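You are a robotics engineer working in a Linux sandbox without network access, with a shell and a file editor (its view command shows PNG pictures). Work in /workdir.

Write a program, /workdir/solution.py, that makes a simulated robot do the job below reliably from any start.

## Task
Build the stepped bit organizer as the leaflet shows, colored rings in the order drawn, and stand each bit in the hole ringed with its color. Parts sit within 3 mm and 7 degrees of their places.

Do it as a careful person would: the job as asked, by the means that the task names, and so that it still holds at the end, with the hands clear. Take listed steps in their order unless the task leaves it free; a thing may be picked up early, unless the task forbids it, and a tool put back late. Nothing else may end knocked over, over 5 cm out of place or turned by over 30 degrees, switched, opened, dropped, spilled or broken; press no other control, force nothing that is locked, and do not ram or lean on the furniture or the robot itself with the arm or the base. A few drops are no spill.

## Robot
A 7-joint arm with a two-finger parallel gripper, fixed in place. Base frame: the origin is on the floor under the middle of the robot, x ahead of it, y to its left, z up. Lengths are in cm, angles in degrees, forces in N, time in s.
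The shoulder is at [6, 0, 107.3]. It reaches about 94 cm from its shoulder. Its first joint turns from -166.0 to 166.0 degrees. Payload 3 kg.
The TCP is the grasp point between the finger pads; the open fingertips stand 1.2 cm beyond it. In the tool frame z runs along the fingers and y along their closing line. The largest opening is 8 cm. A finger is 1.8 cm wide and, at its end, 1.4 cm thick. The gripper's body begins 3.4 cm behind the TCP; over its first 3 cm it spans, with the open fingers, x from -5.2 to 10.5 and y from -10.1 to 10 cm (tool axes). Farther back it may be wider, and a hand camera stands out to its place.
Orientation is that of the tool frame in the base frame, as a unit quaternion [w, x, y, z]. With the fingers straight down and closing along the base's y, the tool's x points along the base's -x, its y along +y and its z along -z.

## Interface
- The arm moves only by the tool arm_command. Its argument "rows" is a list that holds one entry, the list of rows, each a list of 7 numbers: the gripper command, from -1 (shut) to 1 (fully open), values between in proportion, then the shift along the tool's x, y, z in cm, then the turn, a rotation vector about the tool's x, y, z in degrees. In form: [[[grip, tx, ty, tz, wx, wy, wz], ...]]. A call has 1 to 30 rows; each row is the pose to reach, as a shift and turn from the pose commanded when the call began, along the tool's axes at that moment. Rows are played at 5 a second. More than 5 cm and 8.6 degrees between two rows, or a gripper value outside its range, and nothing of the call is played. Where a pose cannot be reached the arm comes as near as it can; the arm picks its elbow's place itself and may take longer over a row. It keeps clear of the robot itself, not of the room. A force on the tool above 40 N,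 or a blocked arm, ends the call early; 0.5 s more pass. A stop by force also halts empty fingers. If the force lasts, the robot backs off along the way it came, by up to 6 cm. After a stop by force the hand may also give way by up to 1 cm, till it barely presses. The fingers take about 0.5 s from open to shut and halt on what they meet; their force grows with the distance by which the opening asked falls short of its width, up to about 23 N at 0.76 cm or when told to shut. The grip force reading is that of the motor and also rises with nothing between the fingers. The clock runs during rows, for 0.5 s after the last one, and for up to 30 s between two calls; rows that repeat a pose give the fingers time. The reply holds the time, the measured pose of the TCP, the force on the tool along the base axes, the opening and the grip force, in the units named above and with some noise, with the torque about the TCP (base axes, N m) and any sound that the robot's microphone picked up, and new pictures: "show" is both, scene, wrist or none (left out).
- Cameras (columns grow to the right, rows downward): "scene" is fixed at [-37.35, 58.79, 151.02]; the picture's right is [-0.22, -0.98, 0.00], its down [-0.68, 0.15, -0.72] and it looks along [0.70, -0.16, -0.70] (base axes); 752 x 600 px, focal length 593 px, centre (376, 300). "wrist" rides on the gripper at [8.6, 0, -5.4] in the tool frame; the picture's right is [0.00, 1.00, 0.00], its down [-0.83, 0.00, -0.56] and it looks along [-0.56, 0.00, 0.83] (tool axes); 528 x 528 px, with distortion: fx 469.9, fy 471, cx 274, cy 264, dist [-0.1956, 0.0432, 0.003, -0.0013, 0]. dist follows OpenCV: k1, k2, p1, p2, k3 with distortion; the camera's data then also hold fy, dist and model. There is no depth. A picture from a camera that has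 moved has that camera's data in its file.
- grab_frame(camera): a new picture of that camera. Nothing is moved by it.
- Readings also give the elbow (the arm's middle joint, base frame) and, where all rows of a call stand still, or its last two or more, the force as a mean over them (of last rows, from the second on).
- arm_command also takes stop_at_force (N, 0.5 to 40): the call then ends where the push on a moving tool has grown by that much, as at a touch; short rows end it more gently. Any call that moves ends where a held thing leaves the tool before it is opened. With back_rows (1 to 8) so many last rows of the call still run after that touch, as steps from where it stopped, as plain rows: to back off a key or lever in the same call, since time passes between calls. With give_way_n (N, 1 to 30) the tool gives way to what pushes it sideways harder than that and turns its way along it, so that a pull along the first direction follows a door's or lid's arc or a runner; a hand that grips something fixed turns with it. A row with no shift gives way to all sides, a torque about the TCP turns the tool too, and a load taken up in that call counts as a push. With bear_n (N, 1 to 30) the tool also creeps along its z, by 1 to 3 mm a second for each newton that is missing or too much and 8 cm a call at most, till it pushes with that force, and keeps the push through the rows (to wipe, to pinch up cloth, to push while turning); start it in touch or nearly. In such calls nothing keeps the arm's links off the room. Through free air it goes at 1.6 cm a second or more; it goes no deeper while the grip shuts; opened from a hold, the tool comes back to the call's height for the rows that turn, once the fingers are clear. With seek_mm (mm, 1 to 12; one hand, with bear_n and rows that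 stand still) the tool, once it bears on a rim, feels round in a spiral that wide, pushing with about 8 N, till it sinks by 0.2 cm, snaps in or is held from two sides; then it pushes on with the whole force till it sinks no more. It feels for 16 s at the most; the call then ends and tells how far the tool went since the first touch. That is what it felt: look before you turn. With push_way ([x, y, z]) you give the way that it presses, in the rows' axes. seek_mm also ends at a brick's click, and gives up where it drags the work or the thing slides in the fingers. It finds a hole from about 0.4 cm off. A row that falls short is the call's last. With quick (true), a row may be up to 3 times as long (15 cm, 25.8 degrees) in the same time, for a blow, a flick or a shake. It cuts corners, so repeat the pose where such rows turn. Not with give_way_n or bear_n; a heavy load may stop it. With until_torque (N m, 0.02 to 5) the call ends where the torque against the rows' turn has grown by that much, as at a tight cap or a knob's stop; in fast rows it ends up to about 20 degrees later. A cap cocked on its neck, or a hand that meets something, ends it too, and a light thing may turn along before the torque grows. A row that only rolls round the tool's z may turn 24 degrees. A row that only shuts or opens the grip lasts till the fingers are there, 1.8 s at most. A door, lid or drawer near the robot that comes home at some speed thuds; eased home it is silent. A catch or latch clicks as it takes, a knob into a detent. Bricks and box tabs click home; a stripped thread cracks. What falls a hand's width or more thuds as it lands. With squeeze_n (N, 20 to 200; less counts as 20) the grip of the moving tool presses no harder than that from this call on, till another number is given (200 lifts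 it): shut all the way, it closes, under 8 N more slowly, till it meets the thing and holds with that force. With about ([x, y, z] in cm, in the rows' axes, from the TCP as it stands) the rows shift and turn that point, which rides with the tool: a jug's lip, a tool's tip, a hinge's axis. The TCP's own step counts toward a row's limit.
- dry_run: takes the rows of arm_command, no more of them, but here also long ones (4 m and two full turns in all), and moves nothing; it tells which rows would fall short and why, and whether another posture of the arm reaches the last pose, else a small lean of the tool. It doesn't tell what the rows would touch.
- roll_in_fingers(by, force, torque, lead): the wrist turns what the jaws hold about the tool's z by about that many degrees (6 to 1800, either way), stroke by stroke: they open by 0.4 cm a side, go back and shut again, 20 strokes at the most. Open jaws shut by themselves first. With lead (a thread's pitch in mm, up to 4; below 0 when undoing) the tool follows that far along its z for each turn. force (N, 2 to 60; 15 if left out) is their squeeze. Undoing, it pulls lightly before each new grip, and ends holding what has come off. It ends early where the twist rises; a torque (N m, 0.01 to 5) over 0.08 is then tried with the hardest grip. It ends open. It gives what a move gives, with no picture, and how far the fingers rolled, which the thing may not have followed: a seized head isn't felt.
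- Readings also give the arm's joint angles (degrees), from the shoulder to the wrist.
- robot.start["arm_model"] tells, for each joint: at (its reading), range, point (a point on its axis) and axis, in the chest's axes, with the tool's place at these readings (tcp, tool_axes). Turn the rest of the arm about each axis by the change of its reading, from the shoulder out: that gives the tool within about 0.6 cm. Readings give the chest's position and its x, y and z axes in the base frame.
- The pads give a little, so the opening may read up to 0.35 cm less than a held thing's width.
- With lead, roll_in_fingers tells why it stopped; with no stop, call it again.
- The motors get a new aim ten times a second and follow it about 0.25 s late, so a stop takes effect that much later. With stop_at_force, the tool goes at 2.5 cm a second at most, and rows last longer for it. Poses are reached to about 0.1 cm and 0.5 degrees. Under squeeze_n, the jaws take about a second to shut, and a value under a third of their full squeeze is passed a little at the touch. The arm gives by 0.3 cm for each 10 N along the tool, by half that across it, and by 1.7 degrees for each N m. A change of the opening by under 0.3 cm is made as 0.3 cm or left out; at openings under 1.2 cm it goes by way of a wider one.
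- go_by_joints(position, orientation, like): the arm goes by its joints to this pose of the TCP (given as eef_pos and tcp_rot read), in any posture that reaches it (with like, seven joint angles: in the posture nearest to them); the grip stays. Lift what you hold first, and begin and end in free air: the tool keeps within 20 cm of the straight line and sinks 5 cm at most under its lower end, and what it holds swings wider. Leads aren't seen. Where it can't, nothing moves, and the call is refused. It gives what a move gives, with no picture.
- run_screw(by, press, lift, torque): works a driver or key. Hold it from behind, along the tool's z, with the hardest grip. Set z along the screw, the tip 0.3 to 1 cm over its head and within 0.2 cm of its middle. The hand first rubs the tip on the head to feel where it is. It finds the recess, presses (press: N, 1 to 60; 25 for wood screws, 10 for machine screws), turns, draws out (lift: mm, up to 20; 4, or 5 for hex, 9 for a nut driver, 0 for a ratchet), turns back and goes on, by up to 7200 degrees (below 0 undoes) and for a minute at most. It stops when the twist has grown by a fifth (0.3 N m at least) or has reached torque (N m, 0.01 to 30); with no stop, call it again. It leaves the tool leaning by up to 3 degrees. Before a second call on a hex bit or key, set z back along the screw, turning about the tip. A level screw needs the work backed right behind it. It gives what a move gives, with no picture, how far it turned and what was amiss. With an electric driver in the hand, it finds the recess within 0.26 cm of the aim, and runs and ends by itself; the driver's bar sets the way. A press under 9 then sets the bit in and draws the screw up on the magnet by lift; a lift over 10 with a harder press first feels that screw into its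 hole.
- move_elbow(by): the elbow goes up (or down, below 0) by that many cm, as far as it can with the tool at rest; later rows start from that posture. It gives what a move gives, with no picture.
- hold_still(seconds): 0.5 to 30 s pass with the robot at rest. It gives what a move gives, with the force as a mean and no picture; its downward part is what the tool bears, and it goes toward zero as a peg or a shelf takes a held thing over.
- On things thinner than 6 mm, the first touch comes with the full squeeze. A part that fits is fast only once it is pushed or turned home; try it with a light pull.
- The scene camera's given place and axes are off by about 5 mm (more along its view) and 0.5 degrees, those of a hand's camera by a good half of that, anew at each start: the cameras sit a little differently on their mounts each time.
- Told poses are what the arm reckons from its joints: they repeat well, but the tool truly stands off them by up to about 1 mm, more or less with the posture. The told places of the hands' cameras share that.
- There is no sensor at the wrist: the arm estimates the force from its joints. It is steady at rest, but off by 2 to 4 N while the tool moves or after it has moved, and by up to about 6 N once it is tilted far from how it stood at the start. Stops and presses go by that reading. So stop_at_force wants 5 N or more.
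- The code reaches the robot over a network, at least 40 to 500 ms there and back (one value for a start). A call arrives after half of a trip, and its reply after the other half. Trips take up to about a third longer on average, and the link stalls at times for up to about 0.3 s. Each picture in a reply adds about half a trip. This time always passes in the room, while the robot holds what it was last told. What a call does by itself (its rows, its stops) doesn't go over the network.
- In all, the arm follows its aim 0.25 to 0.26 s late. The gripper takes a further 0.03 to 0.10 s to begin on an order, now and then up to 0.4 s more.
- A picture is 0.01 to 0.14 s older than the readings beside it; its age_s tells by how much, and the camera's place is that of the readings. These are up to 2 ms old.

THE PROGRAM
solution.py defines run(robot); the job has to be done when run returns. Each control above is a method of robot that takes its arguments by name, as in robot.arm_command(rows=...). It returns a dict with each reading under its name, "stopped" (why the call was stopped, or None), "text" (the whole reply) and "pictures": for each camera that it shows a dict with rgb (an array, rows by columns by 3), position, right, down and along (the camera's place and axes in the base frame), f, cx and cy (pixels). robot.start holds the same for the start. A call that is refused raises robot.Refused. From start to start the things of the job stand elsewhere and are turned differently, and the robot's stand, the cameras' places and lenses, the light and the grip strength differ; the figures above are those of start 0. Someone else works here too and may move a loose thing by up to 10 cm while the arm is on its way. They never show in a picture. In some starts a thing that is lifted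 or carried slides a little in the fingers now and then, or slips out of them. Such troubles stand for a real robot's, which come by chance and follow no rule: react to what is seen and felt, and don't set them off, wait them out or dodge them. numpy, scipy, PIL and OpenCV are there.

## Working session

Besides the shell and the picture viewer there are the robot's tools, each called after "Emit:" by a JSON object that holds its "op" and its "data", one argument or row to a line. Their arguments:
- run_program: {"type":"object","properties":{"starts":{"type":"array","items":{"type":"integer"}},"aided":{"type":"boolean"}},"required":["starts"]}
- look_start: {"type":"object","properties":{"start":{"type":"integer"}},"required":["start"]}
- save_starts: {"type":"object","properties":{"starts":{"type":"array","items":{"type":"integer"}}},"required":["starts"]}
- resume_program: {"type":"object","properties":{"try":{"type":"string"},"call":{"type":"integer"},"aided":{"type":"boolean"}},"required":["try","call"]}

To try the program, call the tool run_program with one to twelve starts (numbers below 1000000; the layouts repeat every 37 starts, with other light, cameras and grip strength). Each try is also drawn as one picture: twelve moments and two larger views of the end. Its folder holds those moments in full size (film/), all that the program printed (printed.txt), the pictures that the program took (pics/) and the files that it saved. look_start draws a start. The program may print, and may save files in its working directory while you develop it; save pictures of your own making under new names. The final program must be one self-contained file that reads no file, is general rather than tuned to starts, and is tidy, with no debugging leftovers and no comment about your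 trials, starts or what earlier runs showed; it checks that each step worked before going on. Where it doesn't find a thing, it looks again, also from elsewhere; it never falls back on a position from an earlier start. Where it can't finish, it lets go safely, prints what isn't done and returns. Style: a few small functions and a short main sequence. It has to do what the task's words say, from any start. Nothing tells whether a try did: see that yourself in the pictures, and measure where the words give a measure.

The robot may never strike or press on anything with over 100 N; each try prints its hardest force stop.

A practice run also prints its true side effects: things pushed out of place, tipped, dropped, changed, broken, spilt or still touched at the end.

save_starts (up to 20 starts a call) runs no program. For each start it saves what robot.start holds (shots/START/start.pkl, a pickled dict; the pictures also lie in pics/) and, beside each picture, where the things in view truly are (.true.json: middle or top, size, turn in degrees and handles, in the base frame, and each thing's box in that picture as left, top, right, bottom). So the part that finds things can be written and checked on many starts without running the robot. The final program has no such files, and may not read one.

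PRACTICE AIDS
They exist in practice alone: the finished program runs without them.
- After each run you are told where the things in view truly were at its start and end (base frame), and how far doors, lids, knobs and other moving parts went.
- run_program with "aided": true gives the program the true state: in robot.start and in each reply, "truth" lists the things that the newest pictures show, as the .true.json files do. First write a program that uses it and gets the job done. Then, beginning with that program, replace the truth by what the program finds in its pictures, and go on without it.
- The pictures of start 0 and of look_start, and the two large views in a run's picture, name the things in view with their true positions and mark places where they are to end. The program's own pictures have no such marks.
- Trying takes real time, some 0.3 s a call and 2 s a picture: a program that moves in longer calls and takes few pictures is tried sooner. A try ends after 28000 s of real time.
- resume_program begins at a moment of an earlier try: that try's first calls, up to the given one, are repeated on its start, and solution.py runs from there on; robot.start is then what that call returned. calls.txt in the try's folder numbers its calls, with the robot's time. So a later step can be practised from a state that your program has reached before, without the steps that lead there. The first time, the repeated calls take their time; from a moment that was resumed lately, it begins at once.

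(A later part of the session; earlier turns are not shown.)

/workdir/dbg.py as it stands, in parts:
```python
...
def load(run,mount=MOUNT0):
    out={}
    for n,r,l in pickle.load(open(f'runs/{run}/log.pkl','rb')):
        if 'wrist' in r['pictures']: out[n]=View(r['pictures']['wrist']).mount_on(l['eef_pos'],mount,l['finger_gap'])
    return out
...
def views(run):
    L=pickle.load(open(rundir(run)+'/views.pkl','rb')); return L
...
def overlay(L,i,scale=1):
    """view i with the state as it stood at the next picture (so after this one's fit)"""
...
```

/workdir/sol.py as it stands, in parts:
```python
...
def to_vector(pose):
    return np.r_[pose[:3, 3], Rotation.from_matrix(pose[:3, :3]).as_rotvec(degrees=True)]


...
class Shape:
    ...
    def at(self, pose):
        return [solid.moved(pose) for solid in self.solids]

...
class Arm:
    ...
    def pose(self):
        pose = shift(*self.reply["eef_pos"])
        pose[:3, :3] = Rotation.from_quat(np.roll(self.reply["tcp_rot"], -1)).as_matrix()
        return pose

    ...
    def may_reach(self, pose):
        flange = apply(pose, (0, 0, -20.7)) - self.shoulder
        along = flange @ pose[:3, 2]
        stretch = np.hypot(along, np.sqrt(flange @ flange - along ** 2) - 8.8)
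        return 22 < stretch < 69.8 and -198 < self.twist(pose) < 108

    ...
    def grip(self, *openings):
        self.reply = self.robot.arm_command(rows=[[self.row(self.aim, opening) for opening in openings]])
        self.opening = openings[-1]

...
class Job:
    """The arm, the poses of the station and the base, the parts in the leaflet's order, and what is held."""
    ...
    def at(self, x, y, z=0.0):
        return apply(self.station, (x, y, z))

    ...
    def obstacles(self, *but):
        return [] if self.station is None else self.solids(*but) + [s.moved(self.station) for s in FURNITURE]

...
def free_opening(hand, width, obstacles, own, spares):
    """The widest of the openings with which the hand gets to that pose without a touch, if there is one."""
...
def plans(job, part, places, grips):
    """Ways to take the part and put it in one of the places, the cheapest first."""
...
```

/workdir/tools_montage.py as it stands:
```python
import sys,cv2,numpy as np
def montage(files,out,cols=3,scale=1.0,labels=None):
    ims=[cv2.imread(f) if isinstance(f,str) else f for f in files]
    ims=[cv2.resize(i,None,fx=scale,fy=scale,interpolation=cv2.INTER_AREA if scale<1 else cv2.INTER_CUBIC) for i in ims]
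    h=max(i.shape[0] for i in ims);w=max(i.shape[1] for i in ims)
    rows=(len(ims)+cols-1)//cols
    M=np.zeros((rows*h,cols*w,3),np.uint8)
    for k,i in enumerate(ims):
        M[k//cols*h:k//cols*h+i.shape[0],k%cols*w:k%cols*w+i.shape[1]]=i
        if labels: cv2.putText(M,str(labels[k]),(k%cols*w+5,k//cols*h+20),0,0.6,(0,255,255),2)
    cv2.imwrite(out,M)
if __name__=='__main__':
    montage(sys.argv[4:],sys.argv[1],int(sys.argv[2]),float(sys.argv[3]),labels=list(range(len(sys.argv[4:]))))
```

```bash
cd /workdir; cat src/e_job.py src/f_plan.py; cat dbg.py
```

```text
# -------------------------------------------------------------------------------------- the bench

class Job:
    """The arm, the poses of the station and the base, the parts in the leaflet's order, and what is held."""

    def __init__(self, robot):
        self.arm, self.station, self.base = Arm(robot), None, None
        self.sides = [Side("left side", -1), Side("right side", 1)]
        self.rails = [Rail(name, step) for step, name in enumerate(LEAFLET)]
        self.bits = [Bit(colour, rail) for rail in self.rails[::-1] for colour in LEAFLET[rail.name][1]]
        self.parts = self.sides + self.rails + self.bits
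        self.held = self.hold = None

    def at(self, x, y, z=0.0):
        return apply(self.station, (x, y, z))

    def solids(self, *but):
        """The base, the block and the located parts, except those named and the one in the hand."""
        parts = [part for part in self.parts if part.pose is not None and part not in (self.held, *but)]
        return (BASE.at(self.base) + BLOCK.at(self.station @ BLOCK_PLACE)
                + [solid for part in parts for solid in part.shape.at(part.pose)])

    def obstacles(self, *but):
        return [] if self.station is None else self.solids(*but) + [s.moved(self.station) for s in FURNITURE]

    def goal(self, part):
        if isinstance(part, Bit):
            return Place(part.rail.pose @ part.hole, part.entry, [(part.rail.shape, part.rail.pose)])
        sides = [(side.shape, side.pose) for side in self.sides if isinstance(part, Rail)]
        return Place(self.base @ part.goal, part.entry, [(BASE, self.base), *sides])

    def move_base(self, pose):
        """Notes that the base has shifted on the mat, along with all that is built on it."""
        self.base = shift(*pose[:2, 3], self.base[2, 3]) @ turn(z=bearing(pose[:, 0]))
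        for part in self.parts:
            if part.done:
                part.pose = self.base @ part.goal

    def rests(self, part):
        """Free places where the part can be set down to be taken anew."""
        if isinstance(part, Bit):
            block = self.station @ BLOCK_PLACE
            places = [Place(block @ hole, HOLE_DEPTH, [(BLOCK, block)]) for hole in BLOCK_HOLES]
        else:
            places = [Place(self.station @ shift(x, -14, MAT_Z) @ turn(z=angle) @ attitude)
                      for attitude in part.attitudes for x in (-22, -8, 8, 22) for angle in (0, 180)]
        loose = [s for other in self.parts if other is not part and other.pose is not None
                 for s in other.shape.at(other.pose)]
        return [place for place in places if clearance(apply(place.pose, part.shape.skin), loose) > 1.5]

    def travel(self, pose, lead=0.0):
        """Goes up, across and down to the pose, no higher than the hand, its load and the lead call for."""
        arm, obstacles = self.arm, self.obstacles()
        load = [apply(self.hold, self.held.shape.skin)] if self.held else []
        skin = np.vstack([BODY_SKIN, finger_skin(max(arm.gap, arm.opening)), *load])
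        for height in max(arm.aim[2, 3], pose[2, 3] + lead) + np.arange(0, 20, 1.0):
            start, end = (shift(z=height - p[2, 3]) @ p for p in (arm.aim, pose))
            if all(clearance(apply(p, skin), obstacles) > 1.4 for p in [start, *arm.line(start, end, 2)]):
                return arm.move(start, end, pose, step=2.5 if self.held else 4.0)
        raise Setback("there is no free way")

    def look_at(self, point, distance, side=0, elevation=58):
        arm, obstacles = self.arm, self.obstacles()
        for farther, share in product((0, 6, 12), (1, 0.6, 0.3, 0)):
            for pose in arm.viewpoints(point, distance + farther, side * share, elevation):
                skin = apply(pose, np.vstack([BODY_SKIN, finger_skin(8)]))
                if arm.may_reach(pose) and clearance(skin, obstacles) > 2.5 and arm.reaches([pose]):
                    self.travel(pose)
                    return arm.look()
        raise Setback("there is no viewpoint")


# ---------------------------------------------------------------------------------------- finding

def station_sightings(job, robot):
    """Rough poses of the station: from the scene camera, then from the hand, raised and swung round."""
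    arm = job.arm
    arm.move(shift(z=max(108 - arm.aim[2, 3], 0)) @ arm.aim)
    yield spot_station(View(robot.start["pictures"]["scene"]))
    for direction in (30, -20, 80, -70):
        arm.move(shift(*arm.shoulder) @ turn(z=direction) @ shift(38, 0, 20) @ FINGERS_DOWN)
        yield spot_station(View(robot.grab_frame(camera="scene")["pictures"]["scene"]))
        yield spot_station(arm.look())


def find_station(job, robot):
    for rough in station_sightings(job, robot):
        if rough is not None:
            job.station = job.base = rough
            view = job.look_at(job.at(0, -2), 44)
            job.station, support = fit(BASE, rough, [view], (1.5, 1.5, 0.4, 0.3, 0.3, 1.5))
            if support > 0.6:
                job.base = job.station
                return view
    raise Setback("the base is not found")


def calibrate(job, overview):
    """Finds the hand camera's true mount along with the base's pose, from views all round the base."""
    for side in job.sides:
        side.pose = job.station @ side.parking
    views = [overview] + [job.look_at(job.at(x, 0), distance, side)
                          for x, distance, side in ((6, 27, 85), (10, 21, 0), (-6, 27, -85), (-10, 21, 0))]
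    pieces, others = [(BASE, job.station)], [s for side in job.sides for s in side.shape.at(side.pose)]
    station, mount = job.station, job.arm.mount
    for view in views:
        view.seen = fit_together(pieces, [view], (0.6, 0.6, 0.5, 0.4, 0.4, 0.5), station, others)[0]

    def seat(view, x):
        return inv(view.hand @ mount @ from_vector(x[6:])) @ level @ from_vector(x[:6]) @ inv(station)

    level = shift(*station[:2, 3], BASE_HEIGHT) @ turn(z=bearing(station[:, 0]))
    spread = np.array([1, 1, 0.04, 0.02, 0.02, 1, 0.4, 0.4, 0.5, 0.4, 0.4, 0.4])
    corners = [(x, y, 0) for x in (-10, 10) for y in (-7, 7)]

    def misses(x):
        points = apply(station, corners)
        pixels = [view.pixels(apply(seat(view, x), points)) - view.project(apply(view.seen, points)) for view in views]
        return np.r_[np.ravel(pixels), x / spread]

    x = least_squares(misses, np.zeros(12), loss="soft_l1").x
    change, support = align(pieces, views, lambda view, change: seat(view, x + change), spread / 2, others, False)
    x += change
    job.station, job.arm.mount = level @ from_vector(x[:6]), mount @ from_vector(x[6:])
    job.base = job.station
    note("calibrate", x, support)
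    if support < 0.6:
        raise Setback("the hand camera could not be calibrated")
    for side in job.sides:
        side.pose = job.station @ side.parking


def survey_bits(job):
    """Tells by the heads' colours which of the unlocated bits stands in which of the block's holes."""
    block = job.station @ BLOCK_PLACE
    views = [job.look_at(apply(block, (0, 0, 2)), 33, side, 66) for side in (0, 50)]
    top = apply(block, plan_grid((7, 10), 1).reshape(-1, 3))
    bits = [bit for bit in job.bits if bit.pose is None]
    distances = np.zeros((len(bits), len(BLOCK_HOLES)))
    for view, (k, hole) in product(views, enumerate(BLOCK_HOLES)):
        head, wood = view.colour_at(apply(block @ hole, circle(0.45) + (0, 0, 3.95))), view.colour_at(top)
        if head is not None and wood is not None:
            distances[:, k] += [colour_distance(head - wood, bit.colour) / len(views) for bit in bits]
    for i, k in zip(*linear_sum_assignment(distances ** 2)):
        note("bit", bits[i].colour, k, distances[i, k])
        if distances[i, k] < 0.8:
            bits[i].pose = block @ BLOCK_HOLES[k]


def survey_rails(job, x, y):
    """Looks for the unlocated rails round a point of the station."""
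    views = [job.look_at(job.at(x, y), 48, side, 66) for side in (-40, 40)]
    for ringed, rail in product((True, False), job.rails):
        if rail.pose is None:
            others = job.solids()
            guesses = [guess for view in views
                       for guess in rail_guesses(rail, view, job.station @ shift(x, y), others, ringed)]
            score, pose = best_fit(rail, guesses, views, (0.5, 0.5, 0.6, 8, 2, 1.5), others)
            note("rail", rail.name, ringed, score, None if pose is None else inv(job.station) @ pose)
            if score > 0.55:
                rail.pose = pose


def search(job, part):
    if isinstance(part, Bit):
        survey_bits(job)
    elif isinstance(part, Rail):
        for x, y in ((-36, -3), (0, -6), (-52, 6), (34, -3)):
            if part.pose is None:
                survey_rails(job, x, y)
    if part.pose is None:
        raise Setback("it is not found")


def inspect(job, part, spread):
    """Measures the part anew from where the hand is; it counts as lost if it is not about where it was."""
    score, pose = best_fit(part, [part.pose], [job.arm.look()], spread, job.solids(part) + [MAT.moved(job.station)])
    note("inspect", part.name, score, inv(part.pose) @ pose)
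    part.pose = pose if score > 0.45 else None
    if part.pose is None:
        raise Setback("it is not where it was")


def seated(job, part):
    goal = job.goal(part).pose
    return part.miss(part.pose, goal).max() < 0.3 and lean(inv(goal) @ part.pose) < 6


# --------------------------------------------------------------------------------------- planning

# A grip, the fingers' opening for it, the part's pose as it is taken, and where and how it is put.
Plan = namedtuple("Plan", "grip opening source place")

STANDOFF = shift(z=-5.5)


def awkwardness(job, hand):
    """Prefers a hand that points down, faces the leaflet and has not far to turn."""
    facing = wrap(bearing(hand[:3, 1]) - bearing(job.station[:3, 0]) - 180)
    turning = job.arm.twist(hand) - job.arm.twist(job.arm.aim)
    return (180 - lean(hand)) / 30 + abs(facing) / 150 + abs(turning) / 800


def stances(job, part, grip, poses):
    """The part's poses, of the given ones and their equals, at which the grip may be reached; the best first."""
    found = []
    for (k, pose), spin in product(enumerate(poses), part.spins):
        hand = pose @ spin @ grip.pose
        if hand[2, 2] < -0.3 and job.arm.may_reach(hand):
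            found.append((awkwardness(job, hand), k, pose @ spin))
    return sorted(found, key=lambda entry: entry[0])


def free_opening(hand, width, obstacles, own, spares):
    """The widest of the openings with which the hand gets to that pose without a touch, if there is one."""
    way = [hand @ shift(z=-back) for back in (0, 1.5, 3.5, 5.5)]
    if all(clearance(apply(pose, BODY_SKIN), obstacles + own) > 0.35 for pose in way):
        for spare in spares:
            skin = finger_skin(width + spare)
            if all(clearance(apply(pose, skin), obstacles) > min(spare / 5, 0.15) for pose in way):
                return width + spare


def plans(job, part, places, grips):
    """Ways to take the part and put it in one of the places, the cheapest first."""
    obstacles, ranked = job.obstacles(part), []
    for grip in grips:
        sources = stances(job, part, grip, [part.pose])
        if sources and (targets := stances(job, part, grip, [place.pose for place in places])):
            ranked.append((grip.cost + sources[0][0] + targets[0][0], grip, sources, targets))
    for spares in ((1.4, 0.8), (0.4, 0.2)):
        for _, grip, sources, targets in sorted(ranked, key=lambda entry: entry[0]):
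            def opening(pose, spares):
                return free_opening(pose @ grip.pose, grip.width, obstacles, part.shape.at(pose), spares)

            source = next((pose for _, _, pose in sources if opening(pose, spares)), None)
            target = source is not None and next(((k, pose) for _, k, pose in targets if opening(pose, [0.7])), None)
            if target:
                yield Plan(grip, opening(source, spares), source, places[target[0]]._replace(pose=target[1]))


def choose_plan(job, part):
    """Straight to the part's goal if that can be done, else to a rest where it gets a better grip."""
    direct = plans(job, part, [job.goal(part)], [grip for grip in part.grips if grip.square])
    for plan in chain(islice(direct, 8), islice(plans(job, part, job.rests(part), part.grips), 16)):
        pick, put = plan.source @ plan.grip.pose, plan.place.pose @ plan.grip.pose
        if job.arm.reaches([pick @ STANDOFF, pick, shift(z=8) @ pick, shift(z=8) @ put, put]):
            return plan
    raise Setback("no grip reaches it")


# --------------------------------------------------------------------------------------- handling

def take(job, part):
    """Goes over the part, measures it from there, grips it and lifts it."""
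    arm = job.arm
    plan = choose_plan(job, part)
    for _ in range(3):
        standoff, arm.opening = plan.source @ plan.grip.pose @ STANDOFF, plan.opening
        job.travel(standoff)
        inspect(job, part, part.search_spread)
        plan = choose_plan(job, part)
        if near(plan.source @ plan.grip.pose @ STANDOFF, standoff, 1.2, 6):
            break
    else:
        raise Setback("it is not seen the same way twice")
    pick = plan.source @ plan.grip.pose
    note("take", part.name, inv(job.station) @ pick, plan.opening, plan.grip.cost, inv(job.station) @ plan.place.pose)
    arm.opening = plan.opening
    arm.move(pick @ shift(z=-3.2), step=1.0)
    arm.feel(pick, 10)
    if not near(arm.pose, pick, 0.3, 2):
        part.pose = None
        raise Setback("the fingers met something")
    arm.grip(min(plan.grip.width + 0.1, plan.opening - 0.3), 0, 0)
    job.held, job.hold, part.pose = part, inv(plan.grip.pose), None
    arm.move(shift(z=3.2) @ arm.aim, step=0.8)
    measure_hold(job, arm.look())
    return plan


def measure_hold(job, view):
    """Measures how the part lies in the fingers; a slide has to show clearly to be believed."""
    part, expected = job.held, view.hand @ job.hold
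    if job.arm.gap < 0.6:
        raise Setback("it has slipped out of the fingers")
    pose, support = fit(part.shape, expected, [view], (0.05, 0.03, 0.05, 0.3, 0.5, 0.3), pivot=view.hand, wide=False)
    for spread in ((0.25, 0.05, 0.25, 0.7, 2.5, 0.5), (0.6, 0.1, 0.6, 5, 8, 2))[:1 + (support < 0.6)]:
        slid, better = fit(part.shape, expected, [view], spread, pivot=view.hand)
        if better > support + 0.06:
            pose, support = slid, better
    note("hold", inv(view.hand) @ pose @ inv(job.hold), support, job.arm.gap)
    if support < 0.35:
        raise Setback("it does not lie in the fingers as it should")
    job.hold = inv(view.hand) @ pose
    return pose


def measure_place(job, place, view):
    """Where this picture shows the place to be, by its marks."""
    own = [solid.pose for shape, pose in place.marks for solid in shape.at(pose)]
    others = [solid for solid in job.solids() if not any(np.allclose(solid.pose, pose, atol=0.01) for pose in own)]
    others += job.held.shape.at(view.hand @ job.hold)
    motion, support = fit_together(place.marks, [view], (0.15, 0.15, 0.06, 0.05, 0.05, 0.3), place.pose, others)
    note("place", inv(place.pose) @ motion @ place.pose, support)
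    if support < 0.35:
        raise Setback("its place is not where it was")
    return motion @ place.pose


def line_up(job, place):
    """Brings the held part just over its place, and tells where the pictures show that place."""
    arm, part, target = job.arm, job.held, place.pose
    over = shift(z=place.entry + part.hover)
    if part.aside is not None and place.marks:
        job.travel(over @ target @ inv(job.hold) @ part.aside)
        view = arm.look()
        measure_hold(job, view)
        target = measure_place(job, place, view)
    job.travel(over @ target @ inv(job.hold), lead=1.5)
    for _ in range(3):
        view = arm.look()
        pose = measure_hold(job, view)
        if part.aside is None:
            target = measure_place(job, place, view)
        miss = part.miss(pose, over @ target)
        note("line up", inv(over @ target) @ pose, miss)
        if miss[:2].max() > part.play / 2 or miss[2] > 0.2:
            arm.move(over @ target @ inv(pose) @ arm.aim)
        if miss[:2].max() < (2 * part.play if place.marks else 0.5) and miss[2] < 0.3:
            break
    return target


def put(job, place):
    """Lowers the held part into its place and lets go once it is seen to be down."""
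    arm, part = job.arm, job.held
    for offset in (0, 0, 1, -1, 2, -2):
        target = line_up(job, place)
        above = arm.aim @ shift(offset * part.play)
        bottom = shift(z=-place.entry - part.hover - 0.3) @ above
        if offset:
            arm.move(above)
        arm.feel(bottom, 6)
        note("touch", inv(target) @ arm.pose @ job.hold)
        if place.entry and part.miss(arm.pose @ job.hold, target)[2] > 0.3:
            arm.wiggle(target, 1.6 * part.play)
            arm.feel(shift(z=bottom[2, 3] - arm.aim[2, 3]) @ arm.aim, 7)
        pose = measure_hold(job, arm.look())
        note("down", inv(target) @ pose, arm.reply["ft_force"])
        if part.miss(pose, target)[2] < (0.3 if place.entry else 0.6):
            return release(job, pose)
        arm.move(shift(z=above[2, 3] - arm.aim[2, 3] + 0.5) @ arm.aim, step=0.8)
    raise Setback("it does not go in")


def release(job, pose):
    arm = job.arm
    job.held.pose, job.held = pose, None
    arm.grip(arm.gap + 0.8, arm.gap + 0.8)
    arm.move(arm.aim @ STANDOFF, step=1.5)


def install(job, part):
    """Takes the part to its goal, as often as it takes."""
    for _ in range(4):
        try:
            if part.pose is None:
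                search(job, part)
            if not seated(job, part):
                put(job, take(job, part).place)
                inspect(job, part, (0.1, 0.1, 0.1, 1, 1, 0.3))
            note("seated?", inv(job.goal(part).pose) @ part.pose)
            if seated(job, part):
                part.pose, part.done = job.goal(part).pose, True
                return True
        except Setback as setback:
            print(f"{part.name}: {setback}")
            note("SETBACK", part.name, str(setback), inv(job.station) @ job.arm.pose)
            if job.held:
                job.arm.look()
                job.arm.move(shift(z=8) @ job.arm.aim)
                lost = (inv(job.station) @ job.arm.pose)[:2, 3]
                job.held = None
                job.arm.opening = 8
                for side in (-35, 35):
                    job.look_at(job.at(*lost), 32, side, 68)
                return False
            job.arm.move(job.arm.aim @ STANDOFF)
    return False


def run(robot):
    job = Job(robot)
    calibrate(job, find_station(job, robot))
    survey_bits(job)
    survey_rails(job, -36, -3)
    for part in job.parts:
        if not install(job, part):
            print("not done:", part.name)
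            break
    job.arm.opening = 8
    job.look_at(job.at(0, 0, 5), 36)
import pickle,json,time,sys
import sol
from sol import *
from tools_montage import montage
np.set_printoptions(precision=3,suppress=True,linewidth=200)
def image(v,g=0.65):
    return (255*np.clip(v.light,0,1)**(g/2.2)).astype(np.uint8)[...,::-1].copy()
def draw(v,items,others=(),scale=1,im=None):
    im=image(v) if im is None else im
    if scale!=1: im=cv2.resize(im,None,fx=scale,fy=scale,interpolation=cv2.INTER_CUBIC)
    for k,(shape,pose) in enumerate(items):
        t=Trace((shape,pose),v,lambda view,x: inv(view.pose),np.zeros(1),others)
        for p in t.pixels: cv2.circle(im,tuple(int(round(16*((q+.5)*scale-.5))) for q in p),12,[(0,255,0),(255,255,0),(0,255,255),(255,0,255)][k%4],-1,cv2.LINE_AA,4)
    return im
MOUNT0=CAMERA_MOUNT@from_vector([-0.135,0.19,0.68,-0.13,-0.16,0.08])
S0=shift(43.55,46.4,77.4)@turn(z=-45)@shift(0,3)
def load(run,mount=MOUNT0):
    out={}
    for n,r,l in pickle.load(open(f'runs/{run}/log.pkl','rb')):
        if 'wrist' in r['pictures']: out[n]=View(r['pictures']['wrist']).mount_on(l['eef_pos'],mount,l['finger_gap'])
    return out
import glob
class FakeRobot:
    def __init__(s): s.start=pickle.load(open('/workdir/shots/0/start.pkl','rb'))
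PARTS={p.name:p for p in Job(FakeRobot()).parts}
def rundir(run): return glob.glob(f'/workdir/runs/{run:03d}_*')[0] if isinstance(run,int) else run
def views(run):
    L=pickle.load(open(rundir(run)+'/views.pkl','rb')); return L
def getview(d,mount=None):
    v=View(dict(d['pic'],rgb=cv2.imdecode(d['pic']['rgb'],1))).mount_on(d['eef'],d['mount'] if mount is None else mount,d['gap']); v.d=d; return v
def overlay(L,i,scale=1):
    """view i with the state as it stood at the next picture (so after this one's fit)"""
    v=getview(L[i]); n=L[min(i+1,len(L)-1)]; items=[(PARTS[k].shape,p) for k,p in L[i]['poses'].items() if p is not None]
    held=[]
    if L[i]['held']: held=[(PARTS[L[i]['held']].shape,v.hand@(n['hold'] if n['held']==L[i]['held'] else L[i]['hold']))]
    solids=[s for sh,p in held for s in sh.at(p)]
    im=draw(v,held,scale=scale); 
    for sh,p in items:
        t=Trace((sh,p),v,lambda view,x: inv(view.pose),np.zeros(1),solids)
        for q in t.pixels: cv2.circle(im,tuple(int(round(16*((a+.5)*scale-.5))) for a in q),10,(255,255,0),-1,cv2.LINE_AA,4)
    return im
if __name__=='__main__':
    L=views(int(sys.argv[1])); idx=[int(a) for a in sys.argv[2:]]
    montage([overlay(L,i) for i in idx],'/workdir/tmp/m.png',min(4,len(idx)),0.8 if len(idx)>3 else 1,labels=idx)
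```

```bash
cd /workdir; for s in 2 3 5 16; do echo == $s; ls runs/013_start$s; grep -v "hold\|line up\|place \|^.*bit [a-z]* [0-9]" runs/013_start$s/notes.txt | head -40; done; cat tools_montage.py
```

```text
== 2
calls.txt
film
film.png
notes.txt
pics
printed.txt
solution.py
views.pkl
29s v4 calibrate [-0.2  -0.04 -0.    0.    0.01 -0.19  0.41  0.16 -0.27  0.03 -0.25  0.13] 0.92
53s v8 rail five hole rail True 0.79 [-30.57  -2.97   0.11   0.27  -0.12  90.04]
53s v8 rail four hole rail True 0.77 [-45.73  -0.35  -0.46   1.5   -4.6  -43.48]
53s v8 rail three hole rail True 0.77 [-24.26  -2.97   0.17   4.2    3.91  90.  ]
74s v9 inspect left side 0.94 [-0.01 -0.01  0.01 -0.29 -0.13 -0.1 ]
74s v9 take left side [ -18.52    0.62    2.79  127.09 -127.31    0.47] 2.60 0.00 [-11.9   0.   -1.2  -0.   -0.    0. ]
93s v12 touch [-0.   -0.01  0.06 -0.05 -0.16  0.18]
94s v13 down [-0.03  0.01  0.05  0.14  0.03  0.11] [2.5, 2.6, 0.9]
98s v14 inspect left side 0.89 [ 0.02  0.01 -0.06 -0.48 -0.12  0.  ]
98s v14 seated? [-0.03  0.03  0.   -0.33 -0.09  0.01]
103s v15 inspect right side 0.96 [ 0.03 -0.05  0.01 -0.23 -0.15 -0.04]
103s v15 take right side [  18.51    0.58    2.8   127.2  -127.29    0.42] 2.60 0.00 [11.9  0.  -1.2 -0.  -0.   0. ]
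122s v18 touch [-0.03  0.02  1.2   0.14  0.07  0.16]
130s v19 down [-0.04  0.    0.09  0.34  0.19 -0.07] [0.8, 1.9, 0.8]
135s v20 inspect right side 0.82 [ 0.03 -0.   -0.08 -0.6  -0.65 -0.03]
135s v20 seated? [ 0.03 -0.01 -0.02 -0.26 -0.44 -0.17]
141s v21 inspect five hole rail 0.88 [-0.   -0.03  0.01 -0.04  0.04 -0.09]
141s v21 take five hole rail [ -30.53   -2.97   -0.23 -127.15  127.26    0.3 ] 4.60 0.00 [ 0.  -4.6  3.2 -0.  -0.   0. ]
163s v24 touch [-0.    0.02  0.06  0.22 -0.28  0.39]
164s v25 down [ 0.    0.02  0.06  0.25 -0.    0.28] [-0.7, 0.6, 1.4]
169s v26 inspect five hole rail 0.89 [-0.03 -0.02 -0.03 -0.11  0.12 -0.04]
169s v26 seated? [0.06 0.05 0.   0.05 0.14 0.2 ]
178s v27 inspect four hole rail 0.89 [ 0.12 -0.05  0.06  0.79 -0.01 -0.18]
178s v27 take four hole rail [ -45.65   -0.46   -0.74 -164.91   66.05   -7.44] 4.60 0.00 [-0.   0.   5.6 -0.  -0.   0. ]
185s v27 SETBACK four hole rail stopped in row 5: the held thing left the tool; the commanded pose is now the measured one [ -45.63   -0.48    2.36 -164.93   66.06   -7.27]
204s v31 cpu 19.33
== 3
calls.txt
film
film.png
notes.txt
pics
printed.txt
solution.py
views.pkl
33s v4 calibrate [-0.29 -0.3  -0.   -0.   -0.   -0.21  0.21 -0.1  -0.73 -0.2   0.08  0.27] 0.92
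47s v6 CRASH Traceback (most recent call last):
  File "solution.py", line 1128, in run
    _run(robot)
    ~~~~^^^^^^^
  File "solution.py", line 1092, in run
    survey_rails(job, -36, -3)
    ~~~~~~~~~~~~^^^^^^^^^^^^^^
  File "solution.py", line 847, in survey_rails
    views = [job.look_at(job.at(x, y), 48, side, 66) for side in (-40, 40)]
             ~~~~~~~~~~~^^^^^^^^^^^^^^^^^^^^^^^^^^^^
  File "solution.py", line 763, in look_at
    self.travel(pose)
    ~~~~~~~~~~~^^^^^^
  File "solution.py", line 754, in travel
    return arm.move(start, end, pose, step=2.5 if self.held else 4.0)
           ~~~~~~~~^^^^^^^^^^^^^^^^^^^^^^^^^^^^^^^^^^^^^^^^^^^^^^^^^^
  File "solution.py", line 662, in move
    raise Setback(reason)
<run_path>.Setback: the arm fell short

47s v6 cpu 1.21
== 5
calls.txt
film
film.png
notes.txt
pics
printed.txt
solution.py
views.pkl
25s v4 calibrate [ 0.02 -0.22  0.   -0.01  0.01 -0.02 -0.02 -0.24  0.01  0.04 -0.04  0.03] 0.95
48s v8 rail five hole rail True 0.78 [-30.51  -3.     0.17  -0.03  -0.09  89.99]
48s v8 rail four hole rail True 0.89 [-42.27   2.12  -0.78  23.36 -23.11 -87.52]
48s v8 rail three hole rail True 0.80 [-24.21  -3.     0.19   3.55   3.66  89.96]
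68s v9 inspect left side 0.88 [-0.01 -0.    0.01 -0.3   0.05 -0.01]
68s v9 take left side [ -18.51    0.63    2.79  127.09 -127.11    0.28] 2.60 0.00 [-11.9   0.   -1.2  -0.    0.    0. ]
84s v12 touch [ 0.01  0.05  0.07  0.25 -0.24  0.11]
85s v13 down [-0.01  0.03  0.1   0.19 -0.05  0.16] [1.2, -0.8, -0.2]
89s v14 inspect left side 0.80 [ 0.01 -0.06 -0.04 -1.08  0.08 -0.08]
89s v14 seated? [ 0.   -0.02  0.08 -0.91  0.03  0.06]
94s v15 inspect right side 0.84 [ 0.    0.01  0.03 -0.28  0.02  0.02]
94s v15 take right side [  18.5     0.64    2.81  127.16 -127.11    0.29] 2.60 0.00 [11.9  0.  -1.2 -0.   0.   0. ]
111s v18 touch [ 0.02  0.01  0.09  0.17 -0.09  0.04]
112s v19 down [0.   0.01 0.1  0.15 0.06 0.07] [1.0, -0.6, 1.0]
116s v20 inspect right side 0.86 [ 0.02 -0.06 -0.   -1.3  -0.01  0.02]
116s v20 seated? [ 0.03 -0.02  0.11 -1.16  0.09  0.11]
122s v21 inspect five hole rail 0.85 [-0.   -0.01 -0.02  0.16 -0.04 -0.01]
122s v21 take five hole rail [ -30.5    -3.     -0.2   127.25 -127.3    -0.17] 4.60 0.00 [-0.  -4.6  3.2 -0.   0.   0. ]
142s v24 touch [-0.01 -0.01  0.09  0.27 -0.11 -0.07]
142s v25 down [-0.    0.    0.09  0.21 -0.01 -0.01] [1.5, -0.9, 2.3]
146s v26 inspect five hole rail 0.84 [-0.04 -0.03 -0.01 -0.29  0.06 -0.02]
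146s v26 seated? [-0.    0.01  0.06 -0.09  0.02  0.04]
146s v26 SETBACK four hole rail no grip reaches it [ -0.04  -4.65   8.41  -0.03 179.75   0.65]
149s v26 SETBACK four hole rail no grip reaches it [ -0.03  -4.66  13.97  -0.03 179.75   0.65]
151s v26 SETBACK four hole rail no grip reaches it [ -0.03  -4.69  19.38  -0.03 179.75   0.65]
154s v26 SETBACK four hole rail no grip reaches it [ -0.08  -4.74  24.96  -0.03 179.75   0.65]
161s v27 cpu 23.32
== 16
calls.txt
film
film.png
notes.txt
pics
printed.txt
solution.py
views.pkl
28s v4 calibrate [ 0.31 -0.23 -0.   -0.01 -0.01  0.12 -0.2   0.   -0.58 -0.07 -0.14 -0.19] 0.94
50s v8 rail five hole rail True 0.80 [-28.97  -2.41   0.12  -0.32   0.33 -90.64]
50s v8 rail four hole rail True 0.84 [-38.49   3.11   0.09   3.67   2.65  74.43]
50s v8 rail three hole rail True 0.74 [-24.17  -3.02   0.13   0.89   0.82  89.96]
71s v9 inspect left side 0.97 [ 0.   -0.03  0.03 -0.21  0.03 -0.01]
71s v9 take left side [ -18.49    0.59    2.82  127.15 -127.16    0.2 ] 2.60 0.00 [-11.9  -0.   -1.2  -0.   -0.    0. ]
88s v12 touch [-0.03  0.02  0.1  -0.16 -0.16 -0.03]
89s v13 down [-0.03  0.03  0.1  -0.13 -0.09  0.05] [-0.3, -0.3, 1.9]
94s v14 inspect left side 0.88 [ 0.03 -0.04 -0.11 -0.34 -0.11 -0.12]
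94s v14 seated? [ 0.02 -0.02  0.   -0.5  -0.2  -0.06]
98s v15 inspect right side 0.92 [-0.01 -0.03  0.01 -0.24 -0.05  0.01]
98s v15 take right side [  18.48    0.6     2.79  127.2  -127.17    0.33] 2.60 0.00 [11.9 -0.  -1.2 -0.  -0.   0. ]
117s v18 touch [-0.01  0.    0.08  0.05  0.06  0.04]
118s v19 down [-0.02  0.01  0.09  0.05  0.15  0.04] [0.6, 0.4, 2.0]
122s v20 inspect right side 0.83 [ 0.01 -0.01 -0.1  -0.45 -0.16  0.05]
122s v20 seated? [-0.01  0.   -0.01 -0.39  0.04  0.11]
128s v21 inspect five hole rail 0.88 [ 0.03 -0.    0.04  0.55 -0.02  0.05]
128s v21 take five hole rail [ -28.97   -2.45   -0.19 -126.56  127.88   -0.16] 3.40 0.00 [-0.  -4.6  3.2 -0.  -0.   0. ]
150s v24 touch [ 0.02 -0.02  0.12 -0.23 -0.23 -0.25]
151s v25 down [ 0.02 -0.02  0.12 -0.14  0.08 -0.23] [-0.5, -1.1, 2.1]
155s v26 inspect five hole rail 0.91 [-0.01  0.02 -0.01  0.09 -0.1   0.01]
155s v26 seated? [ 0.01  0.05  0.08 -0.06 -0.02 -0.04]
162s v27 inspect four hole rail 0.96 [-0.06 -0.02  0.06 -4.26  0.06 -0.05]
165s v28 inspect four hole rail 0.96 [ 0.    0.02 -0.    0.05  0.02 -0.01]
165s v28 take four hole rail [ -38.51    3.06   -0.21 -101.29  133.43   13.35] 4.60 0.75 [-0.  -0.   5.6 -0.  -0.   0. ]
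187s v31 touch [-0.05 -0.02  0.07  0.04 -0.2  -0.04]
188s v32 down [-0.05 -0.02  0.07  0.   -0.07 -0.03] [-0.2, -1.9, 1.4]
192s v33 inspect four hole rail 0.75 [ 0.    0.01 -0.02 -0.02  0.    0.02]
192s v33 seated? [-0.06  0.07  0.05 -0.01 -0.07 -0.05]
199s v34 inspect three hole rail 0.92 [-0.    0.01  0.05 -1.05  0.03  0.03]
199s v34 take three hole rail [ -24.18   -3.02   -0.17  127.27 -127.27   -0.05] 4.60 0.00 [-0.   4.6  8.  -0.  -0.   0. ]
220s v37 touch [ 0.   -0.01  0.09 -0.1  -0.09 -0.03]
221s v38 down [ 0.   -0.01  0.09 -0.11 -0.06 -0.12] [0.0, -0.6, 2.8]
226s v39 inspect three hole rail 0.72 [ 0.    0.03 -0.03  0.08 -0.03  0.  ]
226s v39 seated? [-0.01  0.07  0.04 -0.03 -0.12 -0.04]
232s v40 inspect white bit 0.83 [-0.01 -0.01 -0.01  0.33 -0.98  0.  ]
232s v40 take white bit [  24.92   -0.53    2.69 -126.62  126.62   -0.71] 3.40 0.00 [-6.4  4.6  6.4 -0.  -0.  90. ]
249s v42 touch [ 0.   -0.04  0.07  0.06 -0.44  0.  ]
250s v43 down [ 0.14 -0.04  0.03 -0.07 -1.74 -0.04] [-0.1, -0.6, 2.1]
254s v44 inspect white bit 0.87 [-0.06  0.03 -0.07 -0.44  0.34  0.  ]
import sys,cv2,numpy as np
def montage(files,out,cols=3,scale=1.0,labels=None):
    ims=[cv2.imread(f) if isinstance(f,str) else f for f in files]
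    ims=[cv2.resize(i,None,fx=scale,fy=scale,interpolation=cv2.INTER_AREA if scale<1 else cv2.INTER_CUBIC) for i in ims]
    h=max(i.shape[0] for i in ims);w=max(i.shape[1] for i in ims)
    rows=(len(ims)+cols-1)//cols
    M=np.zeros((rows*h,cols*w,3),np.uint8)
    for k,i in enumerate(ims):
        M[k//cols*h:k//cols*h+i.shape[0],k%cols*w:k%cols*w+i.shape[1]]=i
        if labels: cv2.putText(M,str(labels[k]),(k%cols*w+5,k//cols*h+20),0,0.6,(0,255,255),2)
    cv2.imwrite(out,M)
if __name__=='__main__':
    montage(sys.argv[4:],sys.argv[1],int(sys.argv[2]),float(sys.argv[3]),labels=list(range(len(sys.argv[4:]))))
```

View /workdir/start0/pics/000_scene.png

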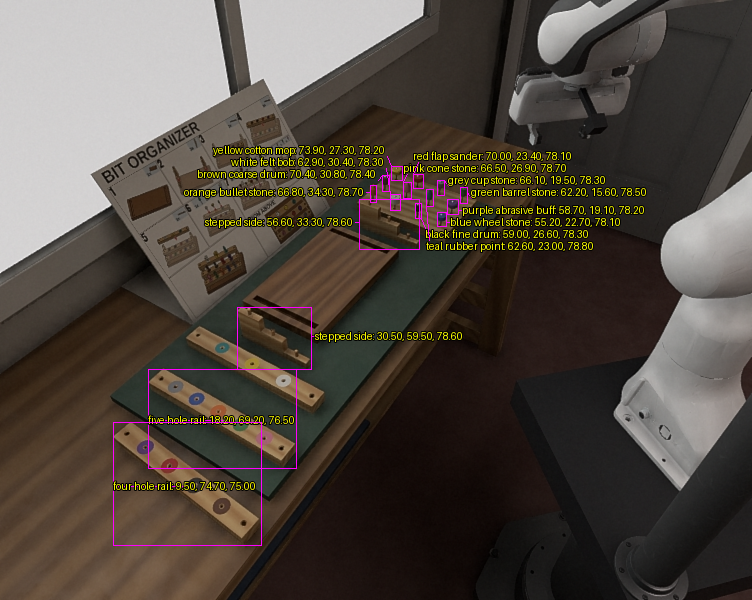

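```bash
cd /workdir; tail -12 runs/013_start2/calls.txt | cut -c1-260; python - <<'E'
from dbg import *
L=views('/workdir/runs/013_start2')
montage([overlay(L,i) for i in (27,28,29,30)],'/workdir/tmp/m.png',2,1,labels=[27,28,29,30])
for i in (27,28): print(L[i]['gap'],L[i]['eef'])
E
```

```text
98 185.2 s arm_command
99 186.3 s arm_command
100 188.0 s arm_command
101 188.3 s dry_run
102 192.0 s arm_command
103 193.2 s arm_command
104 193.6 s dry_run
105 197.1 s arm_command
106 198.3 s arm_command
107 198.7 s dry_run
108 202.8 s arm_command
109 204.0 s arm_command
4.58 [19.89, 73.92, 82.01]
0.0 [20.19, 73.48, 79.76]
```

View /workdir/tmp/m.png

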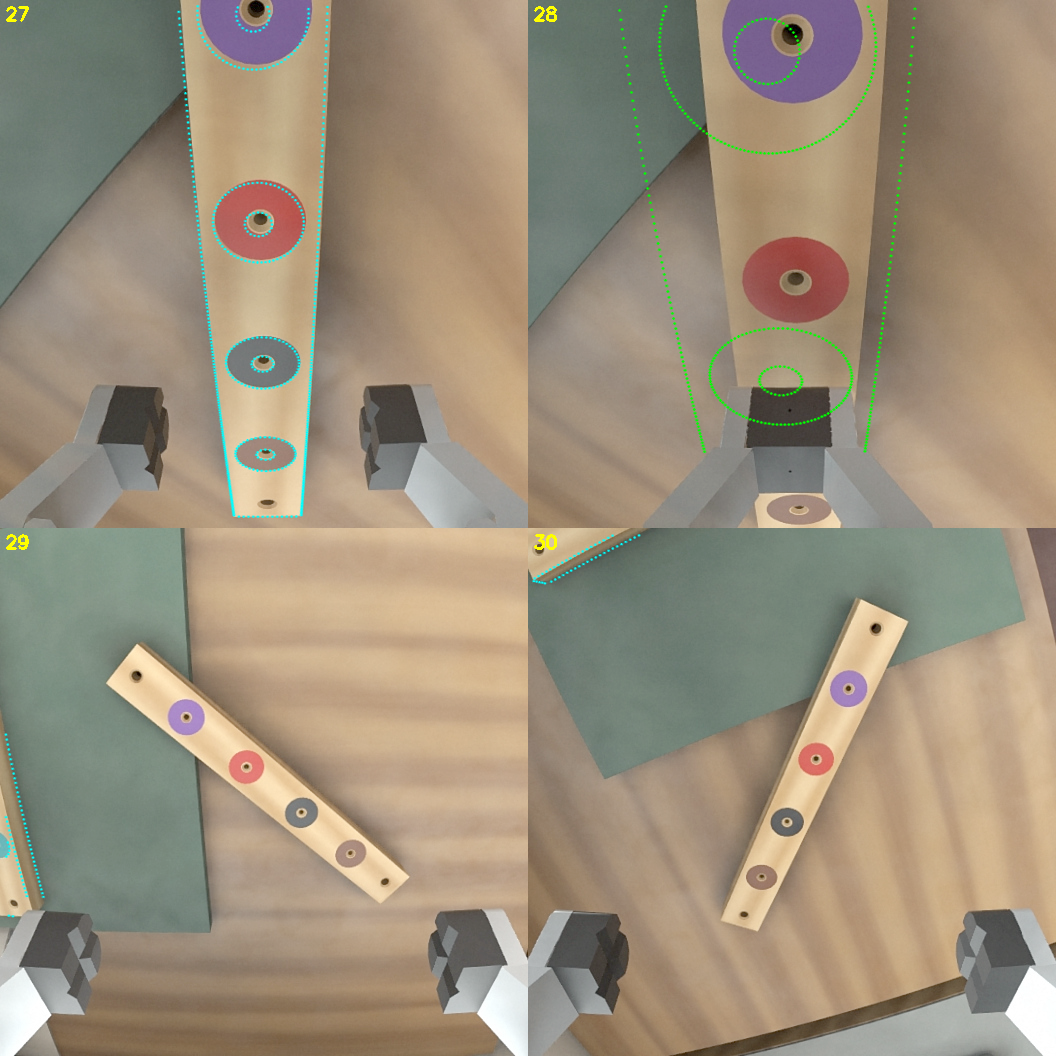

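```bash
cd /workdir; cat > t_plan.py <<'E'
from dbg import *
from t_station import true_station
class FR:
    def __init__(s,i): s.start=pickle.load(open(f'/workdir/shots/{i}/start.pkl','rb'))
    def dry_run(s,rows): return {}
def setup(i,run=None,k=None):
    j=Job(FR(i)); 
    if run:
        L=views(run); d=L[k]; j.station=j.base=d['station']
        for p in j.parts: p.pose=d['poses'][p.name]
    return j
E
cat t_station.py | head -30; python - <<'E'
import sys; sys.path.insert(0,'/workdir')
from dbg import *
class FR:
    def __init__(s,i): s.start=pickle.load(open(f'/workdir/shots/{i}/start.pkl','rb'))
    def dry_run(s,rows): return {}
j=Job(FR(5)); L=views('/workdir/runs/013_start5'); d=L[26]; j.station=j.base=d['station']
for p in j.parts: p.pose=d['poses'][p.name]
r=j.rails[1]; print(to_vector(j.station), to_vector(r.pose), r.pose[:3,:3], j.arm.shoulder)
ob=j.obstacles(r)
for g in r.grips:
    h=r.pose@g.pose
    if h[2,2]<-0.3 and j.arm.may_reach(h):
        o=free_opening(h,g.width,ob,r.shape.at(r.pose),(1.4,.8,.4,.2))
        if o: print(to_vector(g.pose),g.width,o,g.square)
print(sum(1 for g in r.grips if (r.pose@g.pose)[2,2]<-0.3 and j.arm.may_reach(r.pose@g.pose)))
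montage([overlay(L,i) for i in (7,8)],'/workdir/tmp/m.png',2,1)
E
```

```text
import pickle,json,time,sys
from sol import *
np.set_printoptions(precision=2,suppress=True,linewidth=200)
def true_station(i):
    t=[x for x in json.load(open(f'shots/{i}/pics/000_scene.true.json'))['things'] if 'side' in x['name']]
    c=(np.array(t[0]['centre'])+t[1]['centre'])/2
    return shift(c[0],c[1],77.4)@turn(z=t[0]['yaw'])@shift(0,3)
if __name__=='__main__':
  out=[]
  for i in range(39):
    d=pickle.load(open(f'shots/{i}/start.pkl','rb')); t=time.time()
    s,T=spot_station(View(d['pictures']['scene'])); e=to_vector(inv(true_station(i))@T)
    out.append(f'{i}:{s:.2f} {e[0]:.1f} {e[1]:.1f} {e[5]:.1f}')
  print(' | '.join(out),time.time()-t)
[ 71.591  -7.972  77.4    -0.001   0.011 -90.018] [  73.728   34.302   76.625    0.231  -45.994 -173.75 ] [[-1.     0.004 -0.004]
 [-0.005 -0.869  0.495]
 [-0.001  0.495  0.869]] [  5.98   0.01 107.3 ]
[   0.       0.      -0.35    -2.46  -164.017   18.687] 3.2 3.4000000000000004 False
[  0.      0.     -0.35  165.664  -2.485 -21.81 ] 3.2 3.4000000000000004 False
[  3.      0.     -0.35   -0.    178.843 -20.377] 3.2 4.0 False
[   3.       0.      -0.35    -2.46  -164.017   18.687] 3.2 3.4000000000000004 False
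[  3.     0.    -0.35 167.     0.     0.  ] 3.2 4.0 False
[  3.      0.     -0.35  165.664  -2.485 -21.81 ] 3.2 3.4000000000000004 False
[  -3.       0.      -0.35    -2.46  -164.017   18.687] 3.2 3.4000000000000004 False
[ -3.      0.     -0.35  165.664  -2.485 -21.81 ] 3.2 3.4000000000000004 False
[  6.      0.     -0.35   -0.    178.843 -20.377] 3.2 4.0 False
[  6.     0.    -0.35 167.     0.     0.  ] 3.2 4.0 False
[  9.      0.     -0.35   -0.    178.843 -20.377] 3.2 4.0 False
[  9.     0.    -0.35 167.     0.     0.  ] 3.2 4.0 False
141
```

View /workdir/tmp/m.png

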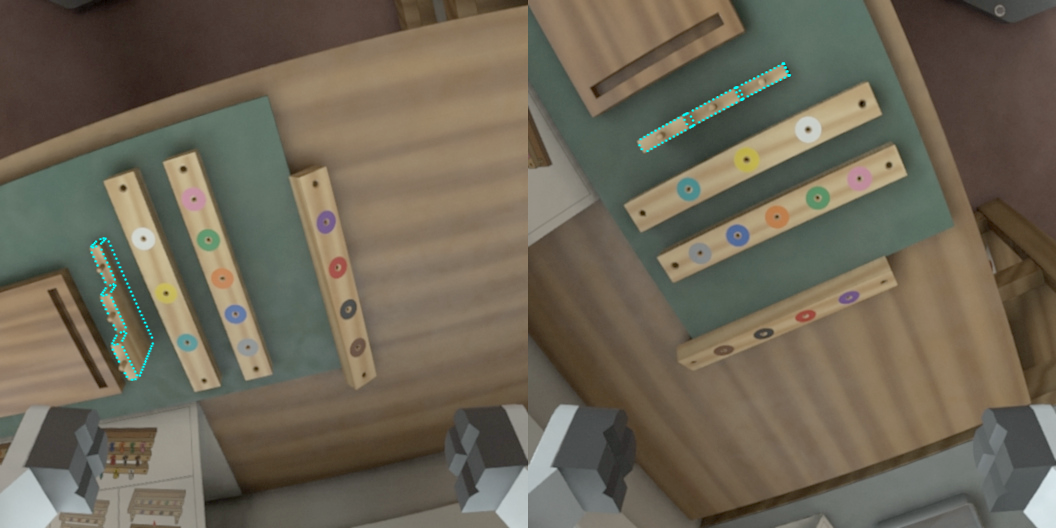

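```bash
cd /workdir; tail -14 runs/013_start5/calls.txt | cut -c1-100; python - <<'E'
import sys; sys.path.insert(0,'/workdir')
from dbg import *
class FR:
    def __init__(s,i): s.start=pickle.load(open(f'/workdir/shots/{i}/start.pkl','rb'))
    def dry_run(s,rows): return {}
j=Job(FR(5)); L=views('/workdir/runs/013_start5'); d=L[26]; j.station=j.base=d['station']
for p in j.parts: p.pose=d['poses'][p.name]
r=j.rails[1]
rests=j.rests(r); print(len(rests))
for p in plans(j,r,rests,r.grips): print(to_vector(p.grip.pose),p.opening,to_vector(inv(j.station)@p.place.pose))
print(FR(5).start['arm_model'])
print(FR(5).start['joint angles'])
E
```

```text
80 138.8 s arm_command
81 139.8 s arm_command
82 141.6 s arm_command
83 142.5 s arm_command
84 143.9 s arm_command
85 145.5 s arm_command
86 146.5 s arm_command
87 149.1 s arm_command
88 151.4 s arm_command
89 153.8 s arm_command
90 156.1 s arm_command
91 156.2 s dry_run
92 160.2 s arm_command
93 161.1 s arm_command
4
{'at': [-13.45, -36.21, -0.77, 154.2, -0.51, 62.01, -13.82], 'range': [[-164.0, 164.0], [-99.0, 99.0], [-164.0, 164.0], [6.0, 174.0], [-164.0, 164.0], [-33.0, 179.0], [-209.0, 119.0]], 'point': [[6.0, 0.0, 0.0], [6.0, 0.0, 0.0], [-12.16, 4.34, 25.5], [-5.71, 2.69, 30.37], [30.96, -6.42, 19.63], [30.96, -6.42, 19.63], [39.5, -8.52, 8.93]], 'axis': [[0.0, 0.0, 1.0], [0.2326, 0.9726, 0.0], [-0.5746, 0.1374, 0.8068], [0.2432, 0.9699, 0.008], [0.8574, -0.2111, -0.4693], [0.2391, 0.971, 0.0001], [-0.0001, 0.0001, -1.0]], 'slides': [False, False, False, False, False, False, False], 'tcp': [39.5, -8.52, -1.07], 'tool_axes': [[-1.0, 0.0003, 0.0001], [0.0003, 1.0, 0.0001], [-0.0001, 0.0001, -1.0]]}
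[-13.5, -36.2, -0.8, 154.2, -0.5, 62.0, -13.8]
```

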